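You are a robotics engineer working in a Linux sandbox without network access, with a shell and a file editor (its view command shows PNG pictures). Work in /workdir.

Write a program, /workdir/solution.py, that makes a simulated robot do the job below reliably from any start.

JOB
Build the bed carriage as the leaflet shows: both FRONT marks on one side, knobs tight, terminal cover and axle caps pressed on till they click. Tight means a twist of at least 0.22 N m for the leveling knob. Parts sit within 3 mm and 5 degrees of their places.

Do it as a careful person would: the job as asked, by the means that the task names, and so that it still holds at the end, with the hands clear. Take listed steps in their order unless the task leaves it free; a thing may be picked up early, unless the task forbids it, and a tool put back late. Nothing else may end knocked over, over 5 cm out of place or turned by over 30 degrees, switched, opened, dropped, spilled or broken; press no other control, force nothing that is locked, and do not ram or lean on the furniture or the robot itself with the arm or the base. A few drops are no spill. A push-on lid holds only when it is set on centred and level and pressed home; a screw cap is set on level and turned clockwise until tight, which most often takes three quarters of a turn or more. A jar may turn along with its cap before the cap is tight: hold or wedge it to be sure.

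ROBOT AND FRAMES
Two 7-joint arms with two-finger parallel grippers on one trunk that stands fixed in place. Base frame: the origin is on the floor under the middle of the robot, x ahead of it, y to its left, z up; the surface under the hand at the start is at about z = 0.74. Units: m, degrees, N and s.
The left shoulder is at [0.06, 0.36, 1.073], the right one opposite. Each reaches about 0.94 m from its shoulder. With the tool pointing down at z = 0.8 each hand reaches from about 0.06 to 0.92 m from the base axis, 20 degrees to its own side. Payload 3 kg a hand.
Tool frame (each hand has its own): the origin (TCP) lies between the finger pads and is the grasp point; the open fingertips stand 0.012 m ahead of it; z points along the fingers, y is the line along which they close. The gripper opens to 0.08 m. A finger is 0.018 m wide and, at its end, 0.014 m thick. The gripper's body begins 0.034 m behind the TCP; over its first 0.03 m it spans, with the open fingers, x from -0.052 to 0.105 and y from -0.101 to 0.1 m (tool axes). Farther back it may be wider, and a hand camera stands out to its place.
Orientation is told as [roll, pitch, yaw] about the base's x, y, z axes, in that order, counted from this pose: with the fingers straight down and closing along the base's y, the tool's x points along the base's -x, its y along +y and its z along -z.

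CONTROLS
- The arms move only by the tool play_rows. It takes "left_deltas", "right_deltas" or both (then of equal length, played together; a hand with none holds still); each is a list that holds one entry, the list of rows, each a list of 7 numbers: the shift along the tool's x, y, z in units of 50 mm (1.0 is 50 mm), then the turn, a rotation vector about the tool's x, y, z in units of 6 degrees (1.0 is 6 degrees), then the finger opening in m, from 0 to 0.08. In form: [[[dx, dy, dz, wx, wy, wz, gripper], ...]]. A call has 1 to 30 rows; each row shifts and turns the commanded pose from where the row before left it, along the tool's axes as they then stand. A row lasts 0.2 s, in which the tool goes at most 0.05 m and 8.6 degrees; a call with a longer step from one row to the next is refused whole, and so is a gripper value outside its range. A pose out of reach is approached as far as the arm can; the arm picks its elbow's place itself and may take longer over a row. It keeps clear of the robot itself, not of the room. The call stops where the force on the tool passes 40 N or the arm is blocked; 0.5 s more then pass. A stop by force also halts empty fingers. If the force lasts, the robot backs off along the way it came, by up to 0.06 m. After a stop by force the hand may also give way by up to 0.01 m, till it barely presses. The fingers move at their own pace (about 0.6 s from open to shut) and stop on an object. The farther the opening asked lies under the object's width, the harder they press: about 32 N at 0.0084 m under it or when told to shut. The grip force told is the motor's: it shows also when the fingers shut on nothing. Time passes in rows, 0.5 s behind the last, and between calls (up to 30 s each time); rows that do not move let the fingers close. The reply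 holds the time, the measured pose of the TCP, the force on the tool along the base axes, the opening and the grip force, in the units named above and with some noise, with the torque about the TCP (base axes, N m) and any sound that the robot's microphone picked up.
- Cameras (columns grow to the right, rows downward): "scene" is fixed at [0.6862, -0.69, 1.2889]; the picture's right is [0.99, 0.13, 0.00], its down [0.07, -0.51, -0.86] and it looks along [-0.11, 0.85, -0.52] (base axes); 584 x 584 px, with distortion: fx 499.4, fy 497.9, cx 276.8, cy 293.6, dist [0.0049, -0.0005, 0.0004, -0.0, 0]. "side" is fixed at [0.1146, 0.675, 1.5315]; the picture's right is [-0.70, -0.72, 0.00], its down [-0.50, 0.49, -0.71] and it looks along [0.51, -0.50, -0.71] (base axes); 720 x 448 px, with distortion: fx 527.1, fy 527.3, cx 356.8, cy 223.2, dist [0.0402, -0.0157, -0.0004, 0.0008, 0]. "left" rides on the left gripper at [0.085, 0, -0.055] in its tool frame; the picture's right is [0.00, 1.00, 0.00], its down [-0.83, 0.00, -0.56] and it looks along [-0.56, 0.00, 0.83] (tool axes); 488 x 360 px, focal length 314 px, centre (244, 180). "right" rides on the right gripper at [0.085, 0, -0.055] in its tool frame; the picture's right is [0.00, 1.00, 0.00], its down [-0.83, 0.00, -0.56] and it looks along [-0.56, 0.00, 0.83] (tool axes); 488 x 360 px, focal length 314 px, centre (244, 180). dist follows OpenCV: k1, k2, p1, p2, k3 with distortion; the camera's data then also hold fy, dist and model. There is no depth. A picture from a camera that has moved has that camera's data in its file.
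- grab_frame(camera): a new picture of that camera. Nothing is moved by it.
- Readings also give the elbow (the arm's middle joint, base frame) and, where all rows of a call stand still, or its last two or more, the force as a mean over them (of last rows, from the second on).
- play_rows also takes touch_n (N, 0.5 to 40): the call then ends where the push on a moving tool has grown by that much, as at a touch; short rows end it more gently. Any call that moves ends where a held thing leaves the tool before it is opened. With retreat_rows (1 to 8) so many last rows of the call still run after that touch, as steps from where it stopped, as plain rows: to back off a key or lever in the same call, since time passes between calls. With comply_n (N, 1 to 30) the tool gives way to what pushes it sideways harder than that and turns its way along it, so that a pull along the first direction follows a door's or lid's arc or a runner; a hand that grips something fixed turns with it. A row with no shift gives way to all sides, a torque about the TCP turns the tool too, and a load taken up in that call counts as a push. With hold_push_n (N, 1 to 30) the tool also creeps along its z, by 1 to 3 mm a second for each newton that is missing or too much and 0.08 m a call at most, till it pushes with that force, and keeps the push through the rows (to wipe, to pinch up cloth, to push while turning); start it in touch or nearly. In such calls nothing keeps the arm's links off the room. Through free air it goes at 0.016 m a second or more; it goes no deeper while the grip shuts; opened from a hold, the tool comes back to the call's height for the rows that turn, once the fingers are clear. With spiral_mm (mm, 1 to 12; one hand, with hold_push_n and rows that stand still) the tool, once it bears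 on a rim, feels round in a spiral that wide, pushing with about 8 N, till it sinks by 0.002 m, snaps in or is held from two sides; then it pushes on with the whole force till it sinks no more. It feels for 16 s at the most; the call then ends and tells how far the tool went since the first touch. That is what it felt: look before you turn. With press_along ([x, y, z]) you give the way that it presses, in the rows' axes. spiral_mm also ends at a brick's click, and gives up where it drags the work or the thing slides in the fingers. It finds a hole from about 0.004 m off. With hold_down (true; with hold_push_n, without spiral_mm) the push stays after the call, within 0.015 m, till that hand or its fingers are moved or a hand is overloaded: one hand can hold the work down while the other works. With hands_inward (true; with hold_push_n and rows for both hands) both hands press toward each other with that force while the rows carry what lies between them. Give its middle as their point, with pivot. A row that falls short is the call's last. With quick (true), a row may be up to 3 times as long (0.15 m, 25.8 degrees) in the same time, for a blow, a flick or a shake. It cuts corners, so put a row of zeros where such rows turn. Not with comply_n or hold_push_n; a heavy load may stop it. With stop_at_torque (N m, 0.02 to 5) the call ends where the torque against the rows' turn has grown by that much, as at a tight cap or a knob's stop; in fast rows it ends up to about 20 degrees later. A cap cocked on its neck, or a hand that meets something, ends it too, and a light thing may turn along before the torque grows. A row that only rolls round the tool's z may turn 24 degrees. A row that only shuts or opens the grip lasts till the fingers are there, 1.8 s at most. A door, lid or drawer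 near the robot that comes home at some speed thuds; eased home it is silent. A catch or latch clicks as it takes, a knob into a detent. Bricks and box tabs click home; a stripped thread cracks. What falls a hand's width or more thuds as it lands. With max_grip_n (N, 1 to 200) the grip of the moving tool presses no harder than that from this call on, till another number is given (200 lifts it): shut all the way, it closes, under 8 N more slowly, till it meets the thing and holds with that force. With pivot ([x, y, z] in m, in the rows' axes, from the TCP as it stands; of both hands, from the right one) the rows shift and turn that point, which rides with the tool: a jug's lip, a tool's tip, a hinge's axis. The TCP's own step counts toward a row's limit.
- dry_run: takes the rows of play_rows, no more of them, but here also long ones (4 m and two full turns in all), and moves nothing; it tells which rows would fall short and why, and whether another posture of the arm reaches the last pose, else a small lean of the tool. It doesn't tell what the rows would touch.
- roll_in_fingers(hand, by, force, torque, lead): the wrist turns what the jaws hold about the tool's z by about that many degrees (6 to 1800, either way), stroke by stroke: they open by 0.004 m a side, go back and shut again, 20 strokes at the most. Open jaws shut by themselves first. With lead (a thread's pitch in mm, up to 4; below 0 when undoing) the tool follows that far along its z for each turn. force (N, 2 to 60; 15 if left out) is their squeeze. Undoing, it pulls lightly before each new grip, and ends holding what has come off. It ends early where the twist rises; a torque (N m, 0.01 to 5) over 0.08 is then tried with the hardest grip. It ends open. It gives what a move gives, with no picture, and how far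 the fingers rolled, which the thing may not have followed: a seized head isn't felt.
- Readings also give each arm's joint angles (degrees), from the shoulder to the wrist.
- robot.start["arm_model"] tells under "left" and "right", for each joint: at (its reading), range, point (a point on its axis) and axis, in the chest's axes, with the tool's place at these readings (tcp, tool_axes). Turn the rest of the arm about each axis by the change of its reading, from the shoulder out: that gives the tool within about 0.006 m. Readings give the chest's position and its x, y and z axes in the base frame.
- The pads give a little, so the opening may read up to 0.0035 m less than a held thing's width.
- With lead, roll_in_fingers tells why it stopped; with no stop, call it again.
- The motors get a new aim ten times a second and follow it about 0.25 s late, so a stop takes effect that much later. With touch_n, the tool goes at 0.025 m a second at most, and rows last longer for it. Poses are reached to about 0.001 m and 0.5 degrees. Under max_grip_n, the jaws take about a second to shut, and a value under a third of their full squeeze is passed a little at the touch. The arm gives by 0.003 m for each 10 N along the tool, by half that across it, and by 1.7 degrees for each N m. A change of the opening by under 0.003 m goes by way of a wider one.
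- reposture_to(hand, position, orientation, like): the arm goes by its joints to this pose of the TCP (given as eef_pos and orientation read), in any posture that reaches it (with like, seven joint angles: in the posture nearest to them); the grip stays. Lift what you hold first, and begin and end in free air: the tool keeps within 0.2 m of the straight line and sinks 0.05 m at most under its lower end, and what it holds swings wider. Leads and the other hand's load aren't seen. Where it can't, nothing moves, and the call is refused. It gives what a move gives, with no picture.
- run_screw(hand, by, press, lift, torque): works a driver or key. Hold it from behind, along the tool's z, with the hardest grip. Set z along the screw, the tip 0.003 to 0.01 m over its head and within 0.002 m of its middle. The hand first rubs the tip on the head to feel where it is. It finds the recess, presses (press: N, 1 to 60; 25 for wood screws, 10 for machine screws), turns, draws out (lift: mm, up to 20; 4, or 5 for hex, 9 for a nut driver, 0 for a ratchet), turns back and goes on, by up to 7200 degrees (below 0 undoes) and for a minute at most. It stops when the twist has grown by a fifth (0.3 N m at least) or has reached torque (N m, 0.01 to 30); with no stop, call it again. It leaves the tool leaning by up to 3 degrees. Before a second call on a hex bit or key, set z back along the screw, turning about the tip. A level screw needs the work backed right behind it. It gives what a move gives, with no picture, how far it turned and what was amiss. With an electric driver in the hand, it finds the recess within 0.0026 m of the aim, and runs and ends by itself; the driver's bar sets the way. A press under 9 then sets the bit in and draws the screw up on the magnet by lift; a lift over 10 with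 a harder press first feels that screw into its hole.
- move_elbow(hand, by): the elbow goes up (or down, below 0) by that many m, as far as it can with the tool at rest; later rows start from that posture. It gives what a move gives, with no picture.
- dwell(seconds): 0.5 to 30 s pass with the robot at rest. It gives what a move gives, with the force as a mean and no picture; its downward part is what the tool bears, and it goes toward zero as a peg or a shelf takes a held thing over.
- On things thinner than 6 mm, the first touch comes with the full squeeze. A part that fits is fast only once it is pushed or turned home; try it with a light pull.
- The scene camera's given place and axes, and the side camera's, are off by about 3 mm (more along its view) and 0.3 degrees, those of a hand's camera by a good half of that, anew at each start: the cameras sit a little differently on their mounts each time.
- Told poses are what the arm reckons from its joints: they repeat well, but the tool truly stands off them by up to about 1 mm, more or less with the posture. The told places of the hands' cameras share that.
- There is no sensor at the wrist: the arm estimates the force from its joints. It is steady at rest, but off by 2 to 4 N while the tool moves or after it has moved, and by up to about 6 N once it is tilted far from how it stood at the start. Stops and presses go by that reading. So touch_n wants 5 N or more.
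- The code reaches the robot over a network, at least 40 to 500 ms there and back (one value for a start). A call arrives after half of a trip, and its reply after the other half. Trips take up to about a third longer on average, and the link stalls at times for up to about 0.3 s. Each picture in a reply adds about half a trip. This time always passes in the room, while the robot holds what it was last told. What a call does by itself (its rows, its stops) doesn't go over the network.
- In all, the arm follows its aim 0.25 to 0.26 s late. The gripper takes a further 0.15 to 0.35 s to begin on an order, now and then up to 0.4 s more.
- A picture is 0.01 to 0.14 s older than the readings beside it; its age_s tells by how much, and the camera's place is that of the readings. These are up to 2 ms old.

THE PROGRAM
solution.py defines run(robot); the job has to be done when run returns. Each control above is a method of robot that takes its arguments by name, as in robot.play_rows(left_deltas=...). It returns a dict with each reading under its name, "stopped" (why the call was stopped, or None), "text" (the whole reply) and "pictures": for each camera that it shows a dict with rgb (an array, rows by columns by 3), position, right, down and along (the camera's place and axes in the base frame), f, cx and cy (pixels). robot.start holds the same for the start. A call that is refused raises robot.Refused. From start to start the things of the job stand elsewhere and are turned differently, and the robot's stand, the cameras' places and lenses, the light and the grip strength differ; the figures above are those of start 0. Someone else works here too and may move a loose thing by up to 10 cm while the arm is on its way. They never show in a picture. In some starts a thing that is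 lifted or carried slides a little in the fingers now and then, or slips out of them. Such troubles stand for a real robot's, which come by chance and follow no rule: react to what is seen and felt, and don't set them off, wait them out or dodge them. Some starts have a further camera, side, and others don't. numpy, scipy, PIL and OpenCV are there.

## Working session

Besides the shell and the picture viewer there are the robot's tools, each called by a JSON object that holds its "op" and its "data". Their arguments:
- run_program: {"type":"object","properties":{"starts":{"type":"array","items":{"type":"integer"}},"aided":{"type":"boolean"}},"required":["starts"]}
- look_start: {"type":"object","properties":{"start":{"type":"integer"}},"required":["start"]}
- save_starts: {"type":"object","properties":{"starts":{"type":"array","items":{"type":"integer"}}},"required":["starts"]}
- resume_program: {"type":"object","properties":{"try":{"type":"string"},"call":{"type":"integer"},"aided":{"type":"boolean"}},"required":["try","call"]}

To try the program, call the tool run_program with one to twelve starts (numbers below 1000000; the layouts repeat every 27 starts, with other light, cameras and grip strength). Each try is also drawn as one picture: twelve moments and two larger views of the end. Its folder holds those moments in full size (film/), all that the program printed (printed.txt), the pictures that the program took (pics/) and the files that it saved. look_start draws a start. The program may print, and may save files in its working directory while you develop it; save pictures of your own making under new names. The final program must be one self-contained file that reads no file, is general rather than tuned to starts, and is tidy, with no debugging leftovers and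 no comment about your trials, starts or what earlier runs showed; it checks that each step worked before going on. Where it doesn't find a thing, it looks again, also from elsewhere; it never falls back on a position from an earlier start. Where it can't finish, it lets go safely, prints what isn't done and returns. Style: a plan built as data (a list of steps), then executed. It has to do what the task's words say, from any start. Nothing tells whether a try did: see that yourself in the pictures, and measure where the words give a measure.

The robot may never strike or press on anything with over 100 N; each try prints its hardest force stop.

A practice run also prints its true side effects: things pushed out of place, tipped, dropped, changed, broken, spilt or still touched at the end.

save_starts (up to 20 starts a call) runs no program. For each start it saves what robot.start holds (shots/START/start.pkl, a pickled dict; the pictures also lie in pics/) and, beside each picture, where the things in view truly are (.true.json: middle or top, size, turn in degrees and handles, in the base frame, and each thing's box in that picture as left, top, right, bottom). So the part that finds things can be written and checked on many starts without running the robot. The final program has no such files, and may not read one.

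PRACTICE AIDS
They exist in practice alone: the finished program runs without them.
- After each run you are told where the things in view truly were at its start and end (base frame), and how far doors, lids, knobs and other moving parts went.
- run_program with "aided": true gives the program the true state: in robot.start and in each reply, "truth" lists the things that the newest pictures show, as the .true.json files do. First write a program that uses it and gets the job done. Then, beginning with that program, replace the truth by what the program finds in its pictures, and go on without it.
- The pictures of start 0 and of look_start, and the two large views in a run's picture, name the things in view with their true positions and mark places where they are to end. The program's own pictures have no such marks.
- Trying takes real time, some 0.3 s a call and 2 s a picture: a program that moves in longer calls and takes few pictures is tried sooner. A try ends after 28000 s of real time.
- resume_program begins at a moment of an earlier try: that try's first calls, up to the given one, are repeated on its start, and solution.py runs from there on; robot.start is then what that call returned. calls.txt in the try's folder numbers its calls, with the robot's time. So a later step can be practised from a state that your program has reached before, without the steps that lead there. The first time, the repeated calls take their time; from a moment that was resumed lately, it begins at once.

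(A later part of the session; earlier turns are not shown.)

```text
truly, at the end (base frame, m): silicone spacer middle [0.671, 0.178, 0.762], turned 50.0 degrees; silicone spacer middle [0.547, 0.043, 0.762], turned -33.0 degrees; silicone spacer middle [0.671, 0.043, 0.762], turned 42.0 degrees; silicone spacer middle [0.547, 0.178, 0.762], turned -128.0 degrees; carriage plate middle [0.61, 0.11, 0.785], turned -90.0 degrees; guide wheel middle [0.637, 0.13, 0.786], turned -33.0 degrees; guide wheel middle [0.583, 0.13, 0.786], turned -105.0 degrees; guide wheel middle [0.61, 0.09, 0.786], turned 45.0 degrees; terminal cover middle [0.679, 0.11, 0.76], turned 90.0 degrees; leveling knob middle [0.547, 0.043, 0.783], turned -143.0 degrees; leveling knob middle [0.547, 0.179, 0.783], turned -108.0 degrees; leveling knob middle [0.672, 0.178, 0.783], turned -128.0 degrees; leveling knob middle [0.671, 0.043, 0.783], turned -109.0 degrees; axle cap middle [0.583, 0.13, 0.798], turned -86.0 degrees; axle cap middle [0.637, 0.13, 0.798], turned -88.0 degrees; axle cap middle [0.61, 0.09, 0.798], turned -90.0 degrees
done: survey the table
done: mount the terminal cover at (69, 0)
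done: mount the silicone spacer at (62, 68)
done: mount the silicone spacer at (62, -68)
done: mount the silicone spacer at (-62, -68)
done: mount the silicone spacer at (-62, 68)
done: bring in the leveling knobs
done: bring in the guide wheels
done: bring in the axle caps
done: mount the carriage plate at (0, 0)
done: mount the leveling knob at (62, 68)
done: tighten the leveling knob at (62, 68)
done: mount the leveling knob at (62, -68)
done: tighten the leveling knob at (62, -68)
done: mount the leveling knob at (-62, -68)
done: tighten the leveling knob at (-62, -68)
done: mount the leveling knob at (-62, 68)
done: tighten the leveling knob at (-62, 68)
done: mount the guide wheel at (27, 20)
mount the guide wheel at (0, -20): the guide wheel left the fingers
done: mount the guide wheel at (0, -20)
done: mount the guide wheel at (-27, 20)
done: mount the axle cap at (27, 20)
done: mount the axle cap at (0, -20)
done: mount the axle cap at (-27, 20)

start 178: the program ran to its end; ended at 1353 s after 714 calls; force stops 0; side effects: none; picture: runs/024_start178/film.png
truly, at the start (base frame, m): silicone spacer middle [0.607, -0.016, 0.749], turned -46.0 degrees; silicone spacer middle [0.629, 0.035, 0.749], turned -151.0 degrees; silicone spacer middle [0.579, 0.048, 0.749], turned -118.0 degrees; silicone spacer middle [0.776, 0.501, 0.749], turned -47.0 degrees; carriage plate middle [0.691, 0.355, 0.768], turned 159.0 degrees; guide wheel middle [0.584, -0.102, 0.745], turned 180.0 degrees; guide wheel middle [0.841, -0.393, 0.745], turned -93.0 degrees; guide wheel middle [0.781, -0.134, 0.745], turned -98.0 degrees; terminal cover middle [0.7, 0.152, 0.747], turned -179.0 degrees; leveling knob middle [0.643, -0.172, 0.747], turned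 -97.0 degrees; leveling knob middle [0.619, -0.288, 0.747], turned -80.0 degrees; leveling knob middle [0.701, -0.159, 0.747], turned -89.0 degrees; leveling knob middle [0.763, -0.277, 0.747], turned -73.0 degrees; axle cap middle [0.891, -0.079, 0.747], turned -81.0 degrees; axle cap middle [0.859, -0.149, 0.747], turned -71.0 degrees; axle cap middle [0.824, -0.241, 0.747], turned -88.0 degrees
truly, at the end (base frame, m): silicone spacer middle [0.822, -0.058, 0.762], turned -27.0 degrees; silicone spacer middle [0.822, 0.078, 0.762], turned -135.0 degrees; silicone spacer middle [0.699, -0.058, 0.762], turned -120.0 degrees; silicone spacer middle [0.698, 0.078, 0.762], turned -93.0 degrees; carriage plate middle [0.761, 0.01, 0.785], turned -90.0 degrees; guide wheel middle [0.788, 0.03, 0.786], turned -135.0 degrees; guide wheel middle [0.734, 0.03, 0.786], turned -33.0 degrees; guide wheel middle [0.761, -0.009, 0.786], turned -83.0 degrees; terminal cover middle [0.829, 0.01, 0.76], turned -90.0 degrees; leveling knob middle [0.822, 0.078, 0.783], turned -119.0 degrees; leveling knob middle [0.698, 0.077, 0.783], turned -102.0 degrees; leveling knob middle [0.822, -0.058, 0.783], turned -130.0 degrees; leveling knob middle [0.698, -0.059, 0.783], turned -108.0 degrees; axle cap middle [0.788, 0.03, 0.798], turned 53.0 degrees; axle cap middle [0.734, 0.03, 0.798], turned -42.0 degrees; axle cap middle [0.761, -0.01, 0.798], turned -58.0 degrees
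done: survey the table
mount the terminal cover at (69, 0): the fingers did not shut on the terminal cover
done: mount the terminal cover at (69, 0)
done: mount the silicone spacer at (62, 68)
done: mount the silicone spacer at (62, -68)
mount the silicone spacer at (-62, -68): the fingers did not shut on the silicone spacer
done: mount the silicone spacer at (-62, -68)
done: mount the silicone spacer at (-62, 68)
done: bring in the leveling knobs
done: bring in the guide wheels
done: bring in the axle caps
done: mount the carriage plate at (0, 0)
done: mount the leveling knob at (62, 68)
done: tighten the leveling knob at (62, 68)
done: mount the leveling knob at (62, -68)
done: tighten the leveling knob at (62, -68)
done: mount the leveling knob at (-62, -68)
done: tighten the leveling knob at (-62, -68)
done: mount the leveling knob at (-62, 68)
done: tighten the leveling knob at (-62, 68)
done: mount the guide wheel at (27, 20)
done: mount the guide wheel at (0, -20)
done: mount the guide wheel at (-27, 20)
done: mount the axle cap at (27, 20)
done: mount the axle cap at (0, -20)
done: mount the axle cap at (-27, 20)

start 179: the program ran to its end; ended at 781 s after 386 calls; force stops 0; side effects: none; picture: runs/024_start179/film.png
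truly, at the start (base frame, m): silicone spacer middle [0.616, 0.601, 0.749], turned 72.0 degrees; silicone spacer middle [0.508, 0.247, 0.749], turned -85.0 degrees; silicone spacer middle [0.487, 0.366, 0.749], turned -54.0 degrees; silicone spacer middle [0.507, 0.164, 0.749], turned -82.0 degrees; carriage plate middle [0.711, 0.368, 0.77], turned 91.0 degrees; guide wheel middle [0.768, -0.036, 0.745], turned 1.0 degrees; guide wheel middle [0.804, 0.083, 0.745], turned 58.0 degrees; guide wheel middle [0.527, 0.082, 0.745], turned 106.0 degrees; terminal cover middle [0.539, 0.365, 0.747], turned 67.0 degrees; leveling knob middle [0.533, -0.04, 0.747], turned -74.0 degrees; leveling knob middle [0.664, -0.084, 0.747], turned -89.0 degrees; leveling knob middle [0.597, -0.083, 0.747], turned -95.0 degrees; leveling knob middle [0.512, -0.148, 0.747], turned -87.0 degrees; axle cap middle [0.61, -0.038, 0.747], turned -122.0 degrees; axle cap middle [0.808, -0.122, 0.747], turned -58.0 degrees; axle cap middle [0.726, -0.065, 0.747], turned -124.0 degrees
truly, at the end (base frame, m): silicone spacer middle [0.598, 0.043, 0.762], turned 30.0 degrees; silicone spacer middle [0.722, 0.043, 0.762], turned -99.0 degrees; silicone spacer middle [0.598, 0.179, 0.762], turned -69.0 degrees; silicone spacer middle [0.722, 0.179, 0.762], turned -79.0 degrees; carriage plate middle [0.66, 0.111, 0.785], turned -90.0 degrees; guide wheel middle [0.66, 0.091, 0.786], turned 1.0 degrees; guide wheel middle [0.633, 0.131, 0.786], turned 58.0 degrees; guide wheel middle [0.687, 0.131, 0.786], turned 76.0 degrees; terminal cover middle [0.729, 0.11, 0.76], turned 90.0 degrees; leveling knob middle [0.598, 0.042, 0.783], turned -142.0 degrees; leveling knob middle [0.723,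 0.178, 0.783], turned -101.0 degrees; leveling knob middle [0.599, 0.178, 0.783], turned -92.0 degrees; leveling knob middle [0.722, 0.042, 0.783], turned -109.0 degrees; axle cap middle [0.687, 0.131, 0.798], turned -107.0 degrees; axle cap middle [0.633, 0.131, 0.798], turned -73.0 degrees; axle cap middle [0.66, 0.091, 0.798], turned -153.0 degrees
done: survey the table
done: mount the terminal cover at (69, 0)
done: mount the silicone spacer at (62, 68)
done: mount the silicone spacer at (62, -68)
done: mount the silicone spacer at (-62, -68)
done: mount the silicone spacer at (-62, 68)
done: bring in the leveling knobs
done: bring in the guide wheels
done: bring in the axle caps
done: mount the carriage plate at (0, 0)
done: mount the leveling knob at (62, 68)
done: tighten the leveling knob at (62, 68)
done: mount the leveling knob at (62, -68)
done: tighten the leveling knob at (62, -68)
mount the leveling knob at (-62, -68): the leveling knob left the fingers
done: mount the leveling knob at (-62, -68)
done: tighten the leveling knob at (-62, -68)
done: mount the leveling knob at (-62, 68)
done: tighten the leveling knob at (-62, 68)
done: mount the guide wheel at (27, 20)
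done: mount the guide wheel at (0, -20)
done: mount the guide wheel at (-27, 20)
done: mount the axle cap at (27, 20)
done: mount the axle cap at (0, -20)
done: mount the axle cap at (-27, 20)

start 180: the program ran to its end; ended at 726 s after 368 calls; force stops 0; side effects: none; picture: runs/024_start180/film.png
truly, at the start (base frame, m): silicone spacer middle [0.5, 0.136, 0.749], turned -36.0 degrees; silicone spacer middle [0.773, 0.168, 0.749], turned 86.0 degrees; silicone spacer middle [0.578, 0.524, 0.749], turned 64.0 degrees; silicone spacer middle [0.53, 0.408, 0.749], turned -75.0 degrees; carriage plate middle [0.742, 0.282, 0.772], turned 10.0 degrees; guide wheel middle [0.615, 0.214, 0.745], turned 147.0 degrees; guide wheel middle [0.817, -0.172, 0.745], turned 25.0 degrees; guide wheel middle [0.776, -0.22, 0.745], turned 173.0 degrees; terminal cover middle [0.503, 0.213, 0.747], turned -80.0 degrees; leveling knob middle [0.495, -0.045, 0.747], turned -90.0 degrees; leveling knob middle [0.511, -0.1, 0.747], turned 13.0 degrees; leveling knob middle [0.632, -0.108, 0.747], turned 153.0 degrees; leveling knob middle [0.554, -0.223, 0.747], turned -89.0 degrees; axle cap middle [0.769, -0.139, 0.747], turned -112.0 degrees; axle cap middle [0.651, -0.22, 0.747], turned -108.0 degrees; axle cap middle [0.648, -0.17, 0.747], turned -52.0 degrees
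truly, at the end (base frame, m): silicone spacer middle [0.722, 0.128, 0.762], turned -21.0 degrees; silicone spacer middle [0.721, -0.008, 0.762], turned 38.0 degrees; silicone spacer middle [0.598, 0.129, 0.762], turned 18.0 degrees; silicone spacer middle [0.597, -0.008, 0.762], turned -105.0 degrees; carriage plate middle [0.66, 0.06, 0.785], turned -90.0 degrees; guide wheel middle [0.687, 0.08, 0.786], turned 163.0 degrees; guide wheel middle [0.633, 0.08, 0.786], turned 40.0 degrees; guide wheel middle [0.66, 0.04, 0.786], turned -171.0 degrees; terminal cover middle [0.729, 0.06, 0.76], turned -90.0 degrees; leveling knob middle [0.598, -0.008, 0.783], turned -120.0 degrees; leveling knob middle [0.722, -0.008, 0.783], turned -19.0 degrees; leveling knob middle [0.722, 0.128, 0.783], turned 142.0 degrees; leveling knob middle [0.598, 0.128, 0.783], turned -101.0 degrees; axle cap middle [0.687, 0.079, 0.798], turned -97.0 degrees; axle cap middle [0.633, 0.08, 0.798], turned -27.0 degrees; axle cap middle [0.66, 0.04, 0.798], turned -98.0 degrees
done: survey the table
done: mount the terminal cover at (69, 0)
done: mount the silicone spacer at (62, 68)
done: mount the silicone spacer at (62, -68)
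done: mount the silicone spacer at (-62, -68)
done: mount the silicone spacer at (-62, 68)
done: bring in the leveling knobs
done: bring in the guide wheels
done: bring in the axle caps
done: mount the carriage plate at (0, 0)
done: mount the leveling knob at (62, 68)
done: tighten the leveling knob at (62, 68)
done: mount the leveling knob at (62, -68)
done: tighten the leveling knob at (62, -68)
done: mount the leveling knob at (-62, -68)
done: tighten the leveling knob at (-62, -68)
done: mount the leveling knob at (-62, 68)
done: tighten the leveling knob at (-62, 68)
done: mount the guide wheel at (27, 20)
done: mount the guide wheel at (0, -20)
done: mount the guide wheel at (-27, 20)
done: mount the axle cap at (27, 20)
done: mount the axle cap at (0, -20)
done: mount the axle cap at (-27, 20)

start 181: the program ran to its end; ended at 931 s after 481 calls; force stops 0; side effects: none; picture: runs/024_start181/film.png
truly, at the start (base frame, m): silicone spacer middle [0.565, 0.122, 0.749], turned 76.0 degrees; silicone spacer middle [0.65, 0.36, 0.749], turned -137.0 degrees; silicone spacer middle [0.74, 0.06, 0.749], turned -18.0 degrees; silicone spacer middle [0.631, 0.412, 0.749], turned 169.0 degrees; carriage plate middle [0.658, 0.321, 0.772], turned 73.0 degrees; guide wheel middle [0.702, -0.16, 0.745], turned 23.0 degrees; guide wheel middle [0.647, -0.177, 0.745], turned -88.0 degrees; guide wheel middle [0.747, -0.239, 0.745], turned 28.0 degrees; terminal cover middle [0.489, 0.114, 0.747], turned -96.0 degrees; leveling knob middle [0.468, -0.155, 0.747], turned -64.0 degrees; leveling knob middle [0.497, -0.255, 0.747], turned -77.0 degrees; leveling knob middle [0.595, -0.231, 0.747], turned -114.0 degrees; leveling knob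 middle [0.603, -0.34, 0.747], turned -82.0 degrees; axle cap middle [0.653, -0.238, 0.747], turned -94.0 degrees; axle cap middle [0.702, -0.269, 0.747], turned -125.0 degrees; axle cap middle [0.665, -0.371, 0.747], turned -98.0 degrees
truly, at the end (base frame, m): silicone spacer middle [0.672, 0.029, 0.762], turned 60.0 degrees; silicone spacer middle [0.548, -0.108, 0.762], turned 178.0 degrees; silicone spacer middle [0.671, -0.107, 0.762], turned -34.0 degrees; silicone spacer middle [0.548, 0.029, 0.762], turned 140.0 degrees; carriage plate middle [0.61, -0.04, 0.785], turned -90.0 degrees; guide wheel middle [0.583, -0.019, 0.786], turned -88.0 degrees; guide wheel middle [0.61, -0.06, 0.786], turned -117.0 degrees; guide wheel middle [0.637, -0.02, 0.786], turned 60.0 degrees; terminal cover middle [0.679, -0.04, 0.76], turned -90.0 degrees; leveling knob middle [0.672, 0.028, 0.783], turned -107.0 degrees; leveling knob middle [0.548, 0.028, 0.783], turned -91.0 degrees; leveling knob middle [0.672, -0.108, 0.783], turned -159.0 degrees; leveling knob middle [0.548, -0.108, 0.783], turned -91.0 degrees; axle cap middle [0.637, -0.02, 0.798], turned -124.0 degrees; axle cap middle [0.61, -0.06, 0.798], turned -140.0 degrees; axle cap middle [0.583, -0.02, 0.798], turned -129.0 degrees
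done: survey the table
done: mount the terminal cover at (69, 0)
done: mount the silicone spacer at (62, 68)
done: mount the silicone spacer at (62, -68)
done: mount the silicone spacer at (-62, -68)
done: mount the silicone spacer at (-62, 68)
done: bring in the leveling knobs
done: bring in the guide wheels
done: bring in the axle caps
done: mount the carriage plate at (0, 0)
done: mount the leveling knob at (62, 68)
done: tighten the leveling knob at (62, 68)
done: mount the leveling knob at (62, -68)
done: tighten the leveling knob at (62, -68)
mount the leveling knob at (-62, -68): the leveling knob left the fingers
done: mount the leveling knob at (-62, -68)
done: tighten the leveling knob at (-62, -68)
done: mount the leveling knob at (-62, 68)
done: tighten the leveling knob at (-62, 68)
mount the guide wheel at (27, 20): the guide wheel left the fingers
done: mount the guide wheel at (27, 20)
done: mount the guide wheel at (0, -20)
done: mount the guide wheel at (-27, 20)
done: mount the axle cap at (27, 20)
done: mount the axle cap at (0, -20)
done: mount the axle cap at (-27, 20)

start 182: the program ran to its end; ended at 1138 s after 547 calls; force stops 0; side effects: none; picture: runs/024_start182/film.png
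truly, at the start (base frame, m): silicone spacer middle [0.617, 0.269, 0.749], turned 164.0 degrees; silicone spacer middle [0.656, 0.39, 0.749], turned 85.0 degrees; silicone spacer middle [0.63, 0.445, 0.749], turned 150.0 degrees; silicone spacer middle [0.839, 0.17, 0.749], turned 173.0 degrees; carriage plate middle [0.721, 0.51, 0.754], turned 167.0 degrees; guide wheel middle [0.716, -0.296, 0.745], turned -71.0 degrees; guide wheel middle [0.581, -0.108, 0.745], turned -134.0 degrees; guide wheel middle [0.796, -0.287, 0.745], turned 102.0 degrees; terminal cover middle [0.627, -0.024, 0.747], turned 9.0 degrees; leveling knob middle [0.65, -0.129, 0.747], turned -83.0 degrees; leveling knob middle [0.631, -0.294, 0.747], turned -82.0 degrees; leveling knob middle [0.784, -0.224, 0.747], turned -98.0 degrees; leveling knob middle [0.704, -0.213, 0.747], turned 66.0 degrees; axle cap middle [0.837, -0.14, 0.747], turned -119.0 degrees; axle cap middle [0.74, -0.141, 0.747], turned -110.0 degrees; axle cap middle [0.804, -0.177, 0.747], turned -112.0 degrees
truly, at the end (base frame, m): silicone spacer middle [0.822, -0.058, 0.762], turned -31.0 degrees; silicone spacer middle [0.822, 0.079, 0.762], turned 42.0 degrees; silicone spacer middle [0.697, -0.058, 0.762], turned -161.0 degrees; carriage plate middle [0.759, 0.011, 0.785], turned -90.0 degrees; guide wheel middle [0.732, 0.03, 0.786], turned -43.0 degrees; guide wheel middle [0.786, 0.03, 0.786], turned -118.0 degrees; guide wheel middle [0.76, -0.009, 0.786], turned 103.0 degrees; terminal cover middle [0.829, 0.01, 0.76], turned 90.0 degrees; leveling knob middle [0.822, 0.078, 0.783], turned -61.0 degrees; leveling knob middle [0.698, 0.078, 0.783], turned -102.0 degrees; leveling knob middle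 [0.821, -0.058, 0.783], turned -142.0 degrees; leveling knob middle [0.697, -0.058, 0.783], turned 44.0 degrees; axle cap middle [0.732, 0.031, 0.798], turned -135.0 degrees; axle cap middle [0.759, -0.009, 0.798], turned -66.0 degrees; axle cap middle [0.786, 0.031, 0.798], turned -98.0 degrees
done: survey the table
mount the terminal cover at (69, 0): the terminal cover left the fingers
done: mount the terminal cover at (69, 0)
mount the silicone spacer at (62, 68): the fingers did not shut on the silicone spacer
done: mount the silicone spacer at (62, 68)
done: mount the silicone spacer at (62, -68)
done: mount the silicone spacer at (-62, -68)
done: mount the silicone spacer at (-62, 68)
done: bring in the leveling knobs
done: bring in the guide wheels
done: bring in the axle caps
done: mount the carriage plate at (0, 0)
done: mount the leveling knob at (62, 68)
done: tighten the leveling knob at (62, 68)
mount the leveling knob at (62, -68): the leveling knob left the fingers
done: mount the leveling knob at (62, -68)
done: tighten the leveling knob at (62, -68)
done: mount the leveling knob at (-62, -68)
done: tighten the leveling knob at (-62, -68)
done: mount the leveling knob at (-62, 68)
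done: tighten the leveling knob at (-62, 68)
done: mount the guide wheel at (27, 20)
done: mount the guide wheel at (0, -20)
done: mount the guide wheel at (-27, 20)
done: mount the axle cap at (27, 20)
done: mount the axle cap at (0, -20)
done: mount the axle cap at (-27, 20)

start 183: the program ran to its end; ended at 863 s after 406 calls; force stops 0; side effects: none; picture: runs/024_start183/film.png
truly, at the start (base frame, m): silicone spacer middle [0.57, -0.013, 0.749], turned -108.0 degrees; silicone spacer middle [0.881, 0.14, 0.749], turned 1.0 degrees; silicone spacer middle [0.549, 0.025, 0.749], turned -92.0 degrees; silicone spacer middle [0.798, 0.178, 0.749], turned 143.0 degrees; carriage plate middle [0.626, 0.215, 0.771], turned -69.0 degrees; guide wheel middle [0.719, -0.286, 0.745], turned 4.0 degrees; guide wheel middle [0.847, -0.232, 0.745], turned 168.0 degrees; guide wheel middle [0.735, -0.225, 0.745], turned 151.0 degrees; terminal cover middle [0.563, 0.148, 0.747], turned -72.0 degrees; leveling knob middle [0.561, -0.114, 0.747], turned -71.0 degrees; leveling knob middle [0.582, -0.25, 0.747], turned -118.0 degrees; leveling knob middle [0.689, -0.171, 0.747], turned -101.0 degrees; leveling knob middle [0.657, -0.246, 0.747], turned 28.0 degrees; axle cap middle [0.876, -0.133, 0.747], turned -84.0 degrees; axle cap middle [0.796, -0.188, 0.747], turned -60.0 degrees; axle cap middle [0.783, -0.225, 0.747], turned -69.0 degrees
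truly, at the end (base frame, m): silicone spacer middle [0.772, -0.059, 0.762], turned -123.0 degrees; silicone spacer middle [0.648, 0.077, 0.762], turned -44.0 degrees; silicone spacer middle [0.773, 0.078, 0.762], turned -77.0 degrees; silicone spacer middle [0.649, -0.059, 0.762], turned 158.0 degrees; carriage plate middle [0.71, 0.01, 0.785], turned -89.0 degrees; guide wheel middle [0.711, -0.011, 0.786], turned 33.0 degrees; guide wheel middle [0.683, 0.029, 0.786], turned -161.0 degrees; guide wheel middle [0.737, 0.03, 0.786], turned -164.0 degrees; terminal cover middle [0.779, 0.009, 0.76], turned -91.0 degrees; leveling knob middle [0.772, 0.077, 0.783], turned -97.0 degrees; leveling knob middle [0.648, 0.077, 0.783], turned -132.0 degrees; leveling knob middle [0.772, -0.059, 0.783], turned -144.0 degrees; leveling knob middle [0.648, -0.059, 0.783], turned 8.0 degrees; axle cap middle [0.683, 0.029, 0.798], turned -69.0 degrees; axle cap middle [0.737, 0.03, 0.798], turned -46.0 degrees; axle cap middle [0.711, -0.01, 0.798], turned -54.0 degrees
done: survey the table
done: mount the terminal cover at (69, 0)
done: mount the silicone spacer at (62, 68)
done: mount the silicone spacer at (62, -68)
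done: mount the silicone spacer at (-62, -68)
done: mount the silicone spacer at (-62, 68)
done: bring in the leveling knobs
done: bring in the guide wheels
done: bring in the axle caps
done: mount the carriage plate at (0, 0)
done: mount the leveling knob at (62, 68)
done: tighten the leveling knob at (62, 68)
done: mount the leveling knob at (62, -68)
done: tighten the leveling knob at (62, -68)
done: mount the leveling knob at (-62, -68)
done: tighten the leveling knob at (-62, -68)
done: mount the leveling knob at (-62, 68)
done: tighten the leveling knob at (-62, 68)
done: mount the guide wheel at (27, 20)
done: mount the guide wheel at (0, -20)
done: mount the guide wheel at (-27, 20)
done: mount the axle cap at (27, 20)
done: mount the axle cap at (0, -20)
done: mount the axle cap at (-27, 20)

start 186: the program ran to its end; ended at 828 s after 383 calls; force stops 0; side effects: none; picture: runs/024_start186/film.png
truly, at the start (base frame, m): silicone spacer middle [0.727, 0.03, 0.749], turned -89.0 degrees; silicone spacer middle [0.596, 0.05, 0.749], turned -83.0 degrees; silicone spacer middle [0.54, 0.018, 0.749], turned 69.0 degrees; silicone spacer middle [0.538, 0.361, 0.749], turned -50.0 degrees; carriage plate middle [0.573, 0.18, 0.768], turned 119.0 degrees; guide wheel middle [0.803, -0.392, 0.745], turned -165.0 degrees; guide wheel middle [0.64, -0.451, 0.745], turned -117.0 degrees; guide wheel middle [0.796, -0.214, 0.745], turned -81.0 degrees; terminal cover middle [0.503, 0.078, 0.747], turned 6.0 degrees; leveling knob middle [0.514, -0.252, 0.747], turned -98.0 degrees; leveling knob middle [0.667, -0.369, 0.747], turned -128.0 degrees; leveling knob middle [0.586, -0.267, 0.747], turned -172.0 degrees; leveling knob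 middle [0.683, -0.297, 0.747], turned -98.0 degrees; axle cap middle [0.759, -0.263, 0.747], turned -119.0 degrees; axle cap middle [0.702, -0.234, 0.747], turned -56.0 degrees; axle cap middle [0.752, -0.34, 0.747], turned -68.0 degrees
truly, at the end (base frame, m): silicone spacer middle [0.598, -0.157, 0.762], turned -152.0 degrees; silicone spacer middle [0.722, -0.022, 0.762], turned -99.0 degrees; silicone spacer middle [0.722, -0.157, 0.762], turned 84.0 degrees; silicone spacer middle [0.599, -0.022, 0.762], turned -78.0 degrees; carriage plate middle [0.661, -0.09, 0.785], turned -90.0 degrees; guide wheel middle [0.661, -0.11, 0.786], turned -135.0 degrees; guide wheel middle [0.634, -0.07, 0.786], turned -87.0 degrees; guide wheel middle [0.688, -0.069, 0.786], turned -67.0 degrees; terminal cover middle [0.729, -0.09, 0.76], turned 90.0 degrees; leveling knob middle [0.598, -0.022, 0.783], turned -116.0 degrees; leveling knob middle [0.598, -0.158, 0.783], turned -131.0 degrees; leveling knob middle [0.722, -0.158, 0.783], turned 154.0 degrees; leveling knob middle [0.722, -0.022, 0.783], turned -102.0 degrees; axle cap middle [0.634, -0.07, 0.798], turned -74.0 degrees; axle cap middle [0.688, -0.07, 0.798], turned -55.0 degrees; axle cap middle [0.661, -0.11, 0.798], turned -38.0 degrees
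done: survey the table
done: mount the terminal cover at (69, 0)
done: mount the silicone spacer at (62, 68)
done: mount the silicone spacer at (62, -68)
done: mount the silicone spacer at (-62, -68)
done: mount the silicone spacer at (-62, 68)
done: bring in the leveling knobs
done: bring in the guide wheels
done: bring in the axle caps
done: mount the carriage plate at (0, 0)
done: mount the leveling knob at (62, 68)
done: tighten the leveling knob at (62, 68)
done: mount the leveling knob at (62, -68)
done: tighten the leveling knob at (62, -68)
done: mount the leveling knob at (-62, -68)
done: tighten the leveling knob at (-62, -68)
done: mount the leveling knob at (-62, 68)
done: tighten the leveling knob at (-62, 68)
done: mount the guide wheel at (27, 20)
done: mount the guide wheel at (0, -20)
done: mount the guide wheel at (-27, 20)
done: mount the axle cap at (27, 20)
done: mount the axle cap at (0, -20)
done: mount the axle cap at (-27, 20)

start 188: the program ran to its end; ended at 1485 s after 677 calls; force stops 0; side effects: none; picture: runs/024_start188/film.png
truly, at the start (base frame, m): silicone spacer middle [0.78, 0.26, 0.749], turned 96.0 degrees; silicone spacer middle [0.658, 0.09, 0.749], turned -117.0 degrees; silicone spacer middle [0.674, 0.357, 0.749], turned 106.0 degrees; silicone spacer middle [0.649, 0.311, 0.749], turned 74.0 degrees; carriage plate middle [0.728, 0.135, 0.772], turned -19.0 degrees; guide wheel middle [0.902, -0.22, 0.745], turned -94.0 degrees; guide wheel middle [0.622, -0.151, 0.745], turned -100.0 degrees; guide wheel middle [0.632, -0.304, 0.745], turned 17.0 degrees; terminal cover middle [0.617, -0.001, 0.747], turned -80.0 degrees; leveling knob middle [0.763, -0.259, 0.747], turned -84.0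 degrees; leveling knob middle [0.646, -0.38, 0.747], turned -91.0 degrees; leveling knob middle [0.701, -0.253, 0.747], turned -72.0 degrees; leveling knob middle [0.757, -0.36, 0.747], turned -58.0 degrees; axle cap middle [0.888, -0.176, 0.747], turned -103.0 degrees; axle cap middle [0.858, -0.238, 0.747], turned -155.0 degrees; axle cap middle [0.865, -0.332, 0.747], turned -72.0 degrees
truly, at the end (base frame, m): silicone spacer middle [0.822, -0.021, 0.762], turned 94.0 degrees; silicone spacer middle [0.698, -0.022, 0.762], turned -128.0 degrees; silicone spacer middle [0.699, -0.157, 0.762], turned 58.0 degrees; silicone spacer middle [0.823, -0.157, 0.762], turned 23.0 degrees; carriage plate middle [0.76, -0.089, 0.785], turned -90.0 degrees; guide wheel middle [0.732, -0.069, 0.786], turned -75.0 degrees; guide wheel middle [0.787, -0.069, 0.786], turned -100.0 degrees; guide wheel middle [0.76, -0.109, 0.786], turned 37.0 degrees; terminal cover middle [0.829, -0.09, 0.76], turned -90.0 degrees; leveling knob middle [0.822, -0.022, 0.783], turned -106.0 degrees; leveling knob middle [0.698, -0.022, 0.783], turned -111.0 degrees; leveling knob middle [0.698, -0.158, 0.783], turned -133.0 degrees; leveling knob middle [0.822, -0.158, 0.783], turned -14.0 degrees; axle cap middle [0.787, -0.069, 0.798], turned -117.0 degrees; axle cap middle [0.733, -0.069, 0.798], turned -110.0 degrees; axle cap middle [0.76, -0.109, 0.798], turned -42.0 degrees
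done: survey the table
done: mount the terminal cover at (69, 0)
done: mount the silicone spacer at (62, 68)
done: mount the silicone spacer at (62, -68)
done: mount the silicone spacer at (-62, -68)
done: mount the silicone spacer at (-62, 68)
done: bring in the leveling knobs
done: bring in the guide wheels
done: bring in the axle caps
done: mount the carriage plate at (0, 0)
done: mount the leveling knob at (62, 68)
done: tighten the leveling knob at (62, 68)
done: mount the leveling knob at (62, -68)
done: tighten the leveling knob at (62, -68)
done: mount the leveling knob at (-62, -68)
tighten the leveling knob at (-62, -68): the knob did not get tight
done: tighten the leveling knob at (-62, -68)
done: mount the leveling knob at (-62, 68)
done: tighten the leveling knob at (-62, 68)
done: mount the guide wheel at (27, 20)
mount the guide wheel at (0, -20): the guide wheel left the fingers
done: mount the guide wheel at (0, -20)
done: mount the guide wheel at (-27, 20)
done: mount the axle cap at (27, 20)
done: mount the axle cap at (0, -20)
done: mount the axle cap at (-27, 20)
```

```bash
cd /workdir; cmp solution.py solution_023_clean.py && echo same; wc -l solution.py; ls runs | tail -30
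```

```text
same
1561 solution.py
022_start54
022_start55
022_start59
022_start61
022_start72
022_start74
023_start162
023_start163
023_start164
023_start166
023_start167
023_start168
023_start170
023_start171
023_start172
023_start174
023_start175
023_start177
024_start165
024_start169
024_start173
024_start176
024_start178
024_start179
024_start180
024_start181
024_start182
024_start183
024_start186
024_start188
```

```bash
cd /workdir; ls runs/024_start188; cat runs/024_start188/printed.txt | head -40; ls runs/024_start188/pics | wc -l; wc -l runs/024_start188/calls.txt; cat tmp/x1.py; cat tmp/sp.py
```

```text
calls.txt
film
film.png
pics
printed.txt
solution.py
done: survey the table
done: mount the terminal cover at (69, 0)
done: mount the silicone spacer at (62, 68)
done: mount the silicone spacer at (62, -68)
done: mount the silicone spacer at (-62, -68)
done: mount the silicone spacer at (-62, 68)
done: bring in the leveling knobs
done: bring in the guide wheels
done: bring in the axle caps
done: mount the carriage plate at (0, 0)
done: mount the leveling knob at (62, 68)
done: tighten the leveling knob at (62, 68)
done: mount the leveling knob at (62, -68)
done: tighten the leveling knob at (62, -68)
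done: mount the leveling knob at (-62, -68)
tighten the leveling knob at (-62, -68): the knob did not get tight
done: tighten the leveling knob at (-62, -68)
done: mount the leveling knob at (-62, 68)
done: tighten the leveling knob at (-62, 68)
done: mount the guide wheel at (27, 20)
mount the guide wheel at (0, -20): the guide wheel left the fingers
done: mount the guide wheel at (0, -20)
done: mount the guide wheel at (-27, 20)
done: mount the axle cap at (27, 20)
done: mount the axle cap at (0, -20)
done: mount the axle cap at (-27, 20)
262
677 runs/024_start188/calls.txt
from ld import *
for r,kn in [a.split(':') for a in sys.argv[1:]]:
    kind=[k for n,k in KINDS.items() if kn in n][0]
    F=sorted(glob.glob(f'/workdir/runs/{r}/pics/*.json'),key=lambda f:int(f.split('/')[-1].split('_')[0]))
    F=[(int(f.split('/')[-1].split('_')[0]),json.load(open(f))['position']) for f in F if '/000_' not in f]
    high=[i for i,(n,p) in enumerate(F) if p[2]>1.05]
    for i in [i for i in high if i-1 not in high and i>0]:
        look=loadp(r,F[i-1][0]); sweep=[loadp(r,F[j][0],opening=.08) for j in range(i,i+6)]
        bed=spot_bed([loadp(r,F[j][0],opening=.08) for j in range(6)])
        a,b=Bench(bed),Bench(bed); A=[t for t in a.notice(look) if t.kind is kind]; B=[t for v in sweep for t in b.notice(v) if t.kind is kind]
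        tool=look.eye*CAMERA.inverse()
        if A:
            t=min(A,key=lambda t:apart(t.pose.at,tool.at))
            print(r,kn,'look',F[i-1][0],t.pose.at[:2]*1e3,'under hand by',round(apart(t.pose.at,tool.at)*1e3),'| afterwards',sorted({(round(apart(u.pose.at,t.pose.at)*1e3)) for u in B})[:3])
import sys,glob,numpy as np,cv2
out,cols,scale,run=sys.argv[1],int(sys.argv[2]),float(sys.argv[3]),sys.argv[4]
ims=[]
for n in sys.argv[5:]:
    f=glob.glob(f'/workdir/runs/{run}/pics/{int(n):03d}_*.png')[0]
    im=cv2.resize(cv2.imread(f),None,fx=scale,fy=scale,interpolation=cv2.INTER_CUBIC); cv2.putText(im,f.split('/')[-1],(4,14),0,0.5,(0,255,255),1);ims.append(im)
while len(ims)%cols: ims.append(ims[0]*0)
cv2.imwrite(out,np.vstack([np.hstack(ims[i:i+cols]) for i in range(0,len(ims),cols)]))
```

```bash
cd /workdir; grep -n "def tighten" -A75 src/e_job.py | head -150; grep -n "def holds_fast" -A40 src/*.py | head -70
```

```text
255:    def tighten(self, step):
256-        """Runs a knob down its stud stroke by stroke, until it is so tight that the pads slip on it."""
257-        knob = self.bench.mounted[step.seat]
258-        home, obstacles = self.bench.seat(step).shifted(-THREAD * UP), self.bench.obstacles(but=knob)
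259-        hand, start, sweep = max(((hand, *plan_strokes(hand, home.at, obstacles)) for hand in self.hands),
260-                                 key=lambda plan: min(plan[2], 60) + (plan[0] is self.hand))
261-        if sweep < 30:
262-            raise Setback('no hand has room to turn the knob')
263-        wide = KNOB.size[0] * MM + PLAY
264-        axis, rate = (UP, 24) if start.axes[2, 2] < -0.999 else (-UP @ start.axes, 8.5)
265-
266-        def rolls(degrees, gap):
267-            count = int(np.ceil(abs(degrees) / rate))
268-            return [[0, 0, 0, *axis * degrees / count / 6, gap]] * count
269-
270-        def grip():
271-            hand.move(hand.rows([start], wide))
272-            hand.shut(KNOB.squeeze)
273-            if abs(hand.opening - KNOB.size[0] * MM) > 4 * MM:
274-                raise Setback('the fingers did not shut on the knob')
275-
276-        def stroke():
277-            """Grips, turns, opens and turns back; returns whether the turn met a torque."""
278-            grip()
279-            stopped = hand.play(rolls(sweep, 0) + [[0] * 6 + [wide]] + rolls(-sweep, wide), stop_at_torque=0.3)
280-            if stopped:
281-                hand.let_go(wide)
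282-            return stopped
283-
284-        def holds_fast():
285-            """Whether the knob is seen to stand still while the fingers turn by one and a half flutes."""
286-            grip()
287-            before = flutes(self.look(), home)
288-            hand.play(hand.rows([Pose(start.at, turn('z', -27) @ start.axes)]))
289-            change = flutes(self.look(), home) * np.conj(before)
290-            hand.let_go(wide)
291-            return change.real > max(0.5 * abs(change), 3e-5)
292-
293-        self.travel(self.use(hand), start, wide)
294-        for turned in range(sweep, 2 * RUN_DOWN, sweep):
295-            if (stroke() or turned > RUN_DOWN) and any(holds_fast() for _ in range(2)):
296-                knob.pose = home
297-                self.rise()
298-                return
299-        raise Setback('the knob did not get tight')
300-
301-    def recover(self):
302-        """Gets the working hand empty and clear."""
303-        hand, bench = self.hand, self.bench
304-        hand.aim = hand.pose
305-        try:
306-            if hand.load:
307-                self.rise()
308-                thing = Thing(hand.load.kind, hand.pose * hand.load.pose)
309-                ends = [place.turned(yaw) * Pose(axes=thing.pose.axes) * hand.load.pose.inverse()
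310-                        for place in bench.free_places(thing, bench.bed.at - (0.15, 0, 0)) for yaw in (0, 180)]
311-                end, _ = best_stance(hand, ends, hand.opening, bench.obstacles())
312-                self.set_down(end or hand.aim.at_height(TABLE + 0.02), known=False)
313-        finally:
314-            hand.let_go()
315-        self.rise()
316-
317-    def carry_out(self, step):
318-        for attempt in range(6):
319-            try:
320-                if attempt:
321-                    self.recover()
322-                if attempt and step.kind:
323-                    self.bench.take_stock(self.sweep())
324-                return getattr(self, step.action)(step)
325-            except (Setback, self.robot.Refused) as setback:
326-                print(f'{step}: {setback}')
327-        raise Setback(f'it could not {step}')
328-
329-    def withdraw(self):
330-        """Lets go of what is still held and takes both hands clear."""
src/e_job.py:284:        def holds_fast():
src/e_job.py-285-            """Whether the knob is seen to stand still while the fingers turn by one and a half flutes."""
src/e_job.py-286-            grip()
src/e_job.py-287-            before = flutes(self.look(), home)
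src/e_job.py-288-            hand.play(hand.rows([Pose(start.at, turn('z', -27) @ start.axes)]))
src/e_job.py-289-            change = flutes(self.look(), home) * np.conj(before)
src/e_job.py-290-            hand.let_go(wide)
src/e_job.py-291-            return change.real > max(0.5 * abs(change), 3e-5)
src/e_job.py-292-
src/e_job.py-293-        self.travel(self.use(hand), start, wide)
src/e_job.py-294-        for turned in range(sweep, 2 * RUN_DOWN, sweep):
src/e_job.py-295-            if (stroke() or turned > RUN_DOWN) and any(holds_fast() for _ in range(2)):
src/e_job.py-296-                knob.pose = home
src/e_job.py-297-                self.rise()
src/e_job.py-298-                return
src/e_job.py-299-        raise Setback('the knob did not get tight')
src/e_job.py-300-
src/e_job.py-301-    def recover(self):
src/e_job.py-302-        """Gets the working hand empty and clear."""
src/e_job.py-303-        hand, bench = self.hand, self.bench
src/e_job.py-304-        hand.aim = hand.pose
src/e_job.py-305-        try:
src/e_job.py-306-            if hand.load:
src/e_job.py-307-                self.rise()
src/e_job.py-308-                thing = Thing(hand.load.kind, hand.pose * hand.load.pose)
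src/e_job.py-309-                ends = [place.turned(yaw) * Pose(axes=thing.pose.axes) * hand.load.pose.inverse()
src/e_job.py-310-                        for place in bench.free_places(thing, bench.bed.at - (0.15, 0, 0)) for yaw in (0, 180)]
src/e_job.py-311-                end, _ = best_stance(hand, ends, hand.opening, bench.obstacles())
src/e_job.py-312-                self.set_down(end or hand.aim.at_height(TABLE + 0.02), known=False)
src/e_job.py-313-        finally:
src/e_job.py-314-            hand.let_go()
src/e_job.py-315-        self.rise()
src/e_job.py-316-
src/e_job.py-317-    def carry_out(self, step):
src/e_job.py-318-        for attempt in range(6):
src/e_job.py-319-            try:
src/e_job.py-320-                if attempt:
src/e_job.py-321-                    self.recover()
src/e_job.py-322-                if attempt and step.kind:
src/e_job.py-323-                    self.bench.take_stock(self.sweep())
src/e_job.py-324-                return getattr(self, step.action)(step)
```

```bash
cd /workdir; grep -n "roll_in" runs/024_start188/calls.txt | cut -c1-220
```

```text
(no output)
```

```bash
cd /workdir; sed -n '1,3p' runs/024_start188/calls.txt | cut -c1-250; awk 'NR>=270 && NR<=480' runs/024_start188/calls.txt | cut -c1-70 | awk '{printf "%s | ", $0; if (NR%2==0) print ""}' | head -120
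```

```text
1 2.5 s play_rows
2 4.8 s play_rows
3 5.2 s grab_frame
270 653.2 s play_rows | 271 656.5 s play_rows | 
272 658.4 s play_rows | 273 658.9 s grab_frame | 
274 661.8 s play_rows | 275 664.8 s play_rows | 
276 666.3 s play_rows | 277 667.6 s play_rows | 
278 668.1 s grab_frame | 279 675.1 s play_rows | 
280 676.4 s play_rows | 281 678.9 s play_rows | 
282 686.0 s play_rows | 283 687.2 s play_rows | 
284 689.3 s play_rows | 285 695.5 s play_rows | 
286 696.7 s play_rows | 287 698.8 s play_rows | 
288 705.0 s play_rows | 289 706.2 s play_rows | 
290 708.2 s play_rows | 291 714.6 s play_rows | 
292 715.9 s play_rows | 293 717.4 s play_rows | 
294 723.9 s play_rows | 295 725.0 s play_rows | 
296 727.0 s play_rows | 297 733.4 s play_rows | 
298 734.5 s play_rows | 299 736.6 s play_rows | 
300 743.0 s play_rows | 301 744.2 s play_rows | 
302 746.2 s play_rows | 303 752.6 s play_rows | 
304 753.7 s play_rows | 305 755.9 s play_rows | 
306 756.5 s grab_frame | 307 758.5 s play_rows | 
308 758.9 s grab_frame | 309 760.5 s play_rows | 
310 762.3 s play_rows | 311 764.4 s play_rows | 
312 764.8 s grab_frame | 313 766.7 s play_rows | 
314 767.2 s grab_frame | 315 768.8 s play_rows | 
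316 770.6 s play_rows | 317 772.6 s play_rows | 
318 775.2 s play_rows | 319 776.7 s play_rows | 
320 781.6 s play_rows | 321 783.7 s play_rows | 
322 784.1 s grab_frame | 323 786.1 s play_rows | 
324 786.6 s grab_frame | 325 788.4 s play_rows | 
326 789.7 s play_rows | 327 795.2 s play_rows | 
328 795.6 s grab_frame | 329 797.6 s play_rows | 
330 800.5 s play_rows | 331 802.8 s play_rows | 
332 805.4 s play_rows | 333 807.1 s play_rows | 
334 807.7 s grab_frame | 335 810.7 s play_rows | 
336 812.6 s play_rows | 337 814.0 s play_rows | 
338 814.3 s grab_frame | 339 821.6 s play_rows | 
340 822.7 s play_rows | 341 824.8 s play_rows | 
342 831.1 s play_rows | 343 832.3 s play_rows | 
344 834.3 s play_rows | 345 840.6 s play_rows | 
346 841.8 s play_rows | 347 843.9 s play_rows | 
348 850.3 s play_rows | 349 851.4 s play_rows | 
350 853.5 s play_rows | 351 859.9 s play_rows | 
352 861.0 s play_rows | 353 863.1 s play_rows | 
354 869.4 s play_rows | 355 870.5 s play_rows | 
356 873.1 s play_rows | 357 879.4 s play_rows | 
358 880.4 s play_rows | 359 881.8 s play_rows | 
360 887.9 s play_rows | 361 889.0 s play_rows | 
362 891.1 s play_rows | 363 894.2 s play_rows | 
364 896.1 s play_rows | 365 903.0 s play_rows | 
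366 905.0 s play_rows | 367 905.5 s grab_frame | 
368 907.5 s play_rows | 369 907.9 s grab_frame | 
370 909.7 s play_rows | 371 911.4 s play_rows | 
372 913.4 s play_rows | 373 913.9 s grab_frame | 
374 916.0 s play_rows | 375 916.6 s grab_frame | 
376 918.3 s play_rows | 377 920.0 s play_rows | 
378 922.1 s play_rows | 379 923.4 s play_rows | 
380 925.4 s play_rows | 381 926.6 s play_rows | 
382 928.6 s play_rows | 383 929.0 s grab_frame | 
384 931.2 s play_rows | 385 931.7 s grab_frame | 
386 933.8 s play_rows | 387 935.6 s play_rows | 
388 937.7 s play_rows | 389 938.2 s grab_frame | 
390 940.2 s play_rows | 391 940.8 s grab_frame | 
392 942.6 s play_rows | 393 944.4 s play_rows | 
394 946.5 s play_rows | 395 947.8 s play_rows | 
396 949.3 s play_rows | 397 950.6 s play_rows | 
398 953.1 s play_rows | 399 953.5 s grab_frame | 
400 955.5 s play_rows | 401 955.9 s grab_frame | 
402 957.9 s play_rows | 403 959.6 s play_rows | 
404 961.9 s play_rows | 405 962.2 s grab_frame | 
406 964.3 s play_rows | 407 964.7 s grab_frame | 
408 966.4 s play_rows | 409 968.2 s play_rows | 
410 970.3 s play_rows | 411 971.5 s play_rows | 
412 973.3 s play_rows | 413 974.5 s play_rows | 
414 976.8 s play_rows | 415 977.2 s grab_frame | 
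416 979.3 s play_rows | 417 979.9 s grab_frame | 
418 982.5 s play_rows | 419 984.2 s play_rows | 
420 985.7 s play_rows | 421 986.1 s grab_frame | 
422 988.2 s play_rows | 423 988.6 s grab_frame | 
424 990.7 s play_rows | 425 992.4 s play_rows | 
426 994.5 s play_rows | 427 995.9 s play_rows | 
428 997.4 s play_rows | 429 998.6 s play_rows | 
430 1000.7 s play_rows | 431 1001.1 s grab_frame | 
432 1003.1 s play_rows | 433 1003.5 s grab_frame | 
434 1005.2 s play_rows | 435 1007.0 s play_rows | 
436 1009.0 s play_rows | 437 1009.5 s grab_frame | 
438 1011.4 s play_rows | 439 1011.9 s grab_frame | 
440 1013.6 s play_rows | 441 1015.4 s play_rows | 
442 1017.4 s play_rows | 443 1019.5 s play_rows | 
444 1021.5 s play_rows | 445 1025.4 s play_rows | 
446 1027.5 s play_rows | 447 1027.9 s grab_frame | 
448 1029.9 s play_rows | 449 1030.3 s grab_frame | 
450 1032.5 s play_rows | 451 1034.2 s play_rows | 
452 1036.7 s play_rows | 453 1037.1 s grab_frame | 
454 1039.1 s play_rows | 455 1039.6 s grab_frame | 
456 1041.3 s play_rows | 457 1043.0 s play_rows | 
458 1044.6 s play_rows | 459 1045.8 s play_rows | 
460 1047.5 s play_rows | 461 1048.8 s play_rows | 
462 1050.8 s play_rows | 463 1051.3 s grab_frame | 
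464 1053.3 s play_rows | 465 1053.7 s grab_frame | 
466 1055.5 s play_rows | 467 1057.2 s play_rows | 
468 1059.0 s play_rows | 469 1059.5 s grab_frame | 
470 1061.5 s play_rows | 471 1061.9 s grab_frame | 
472 1063.7 s play_rows | 473 1065.4 s play_rows | 
474 1067.3 s play_rows | 475 1068.6 s play_rows | 
476 1070.3 s play_rows | 477 1071.5 s play_rows | 
478 1073.5 s play_rows | 479 1074.0 s grab_frame | 
480 1075.9 s play_rows | 
```

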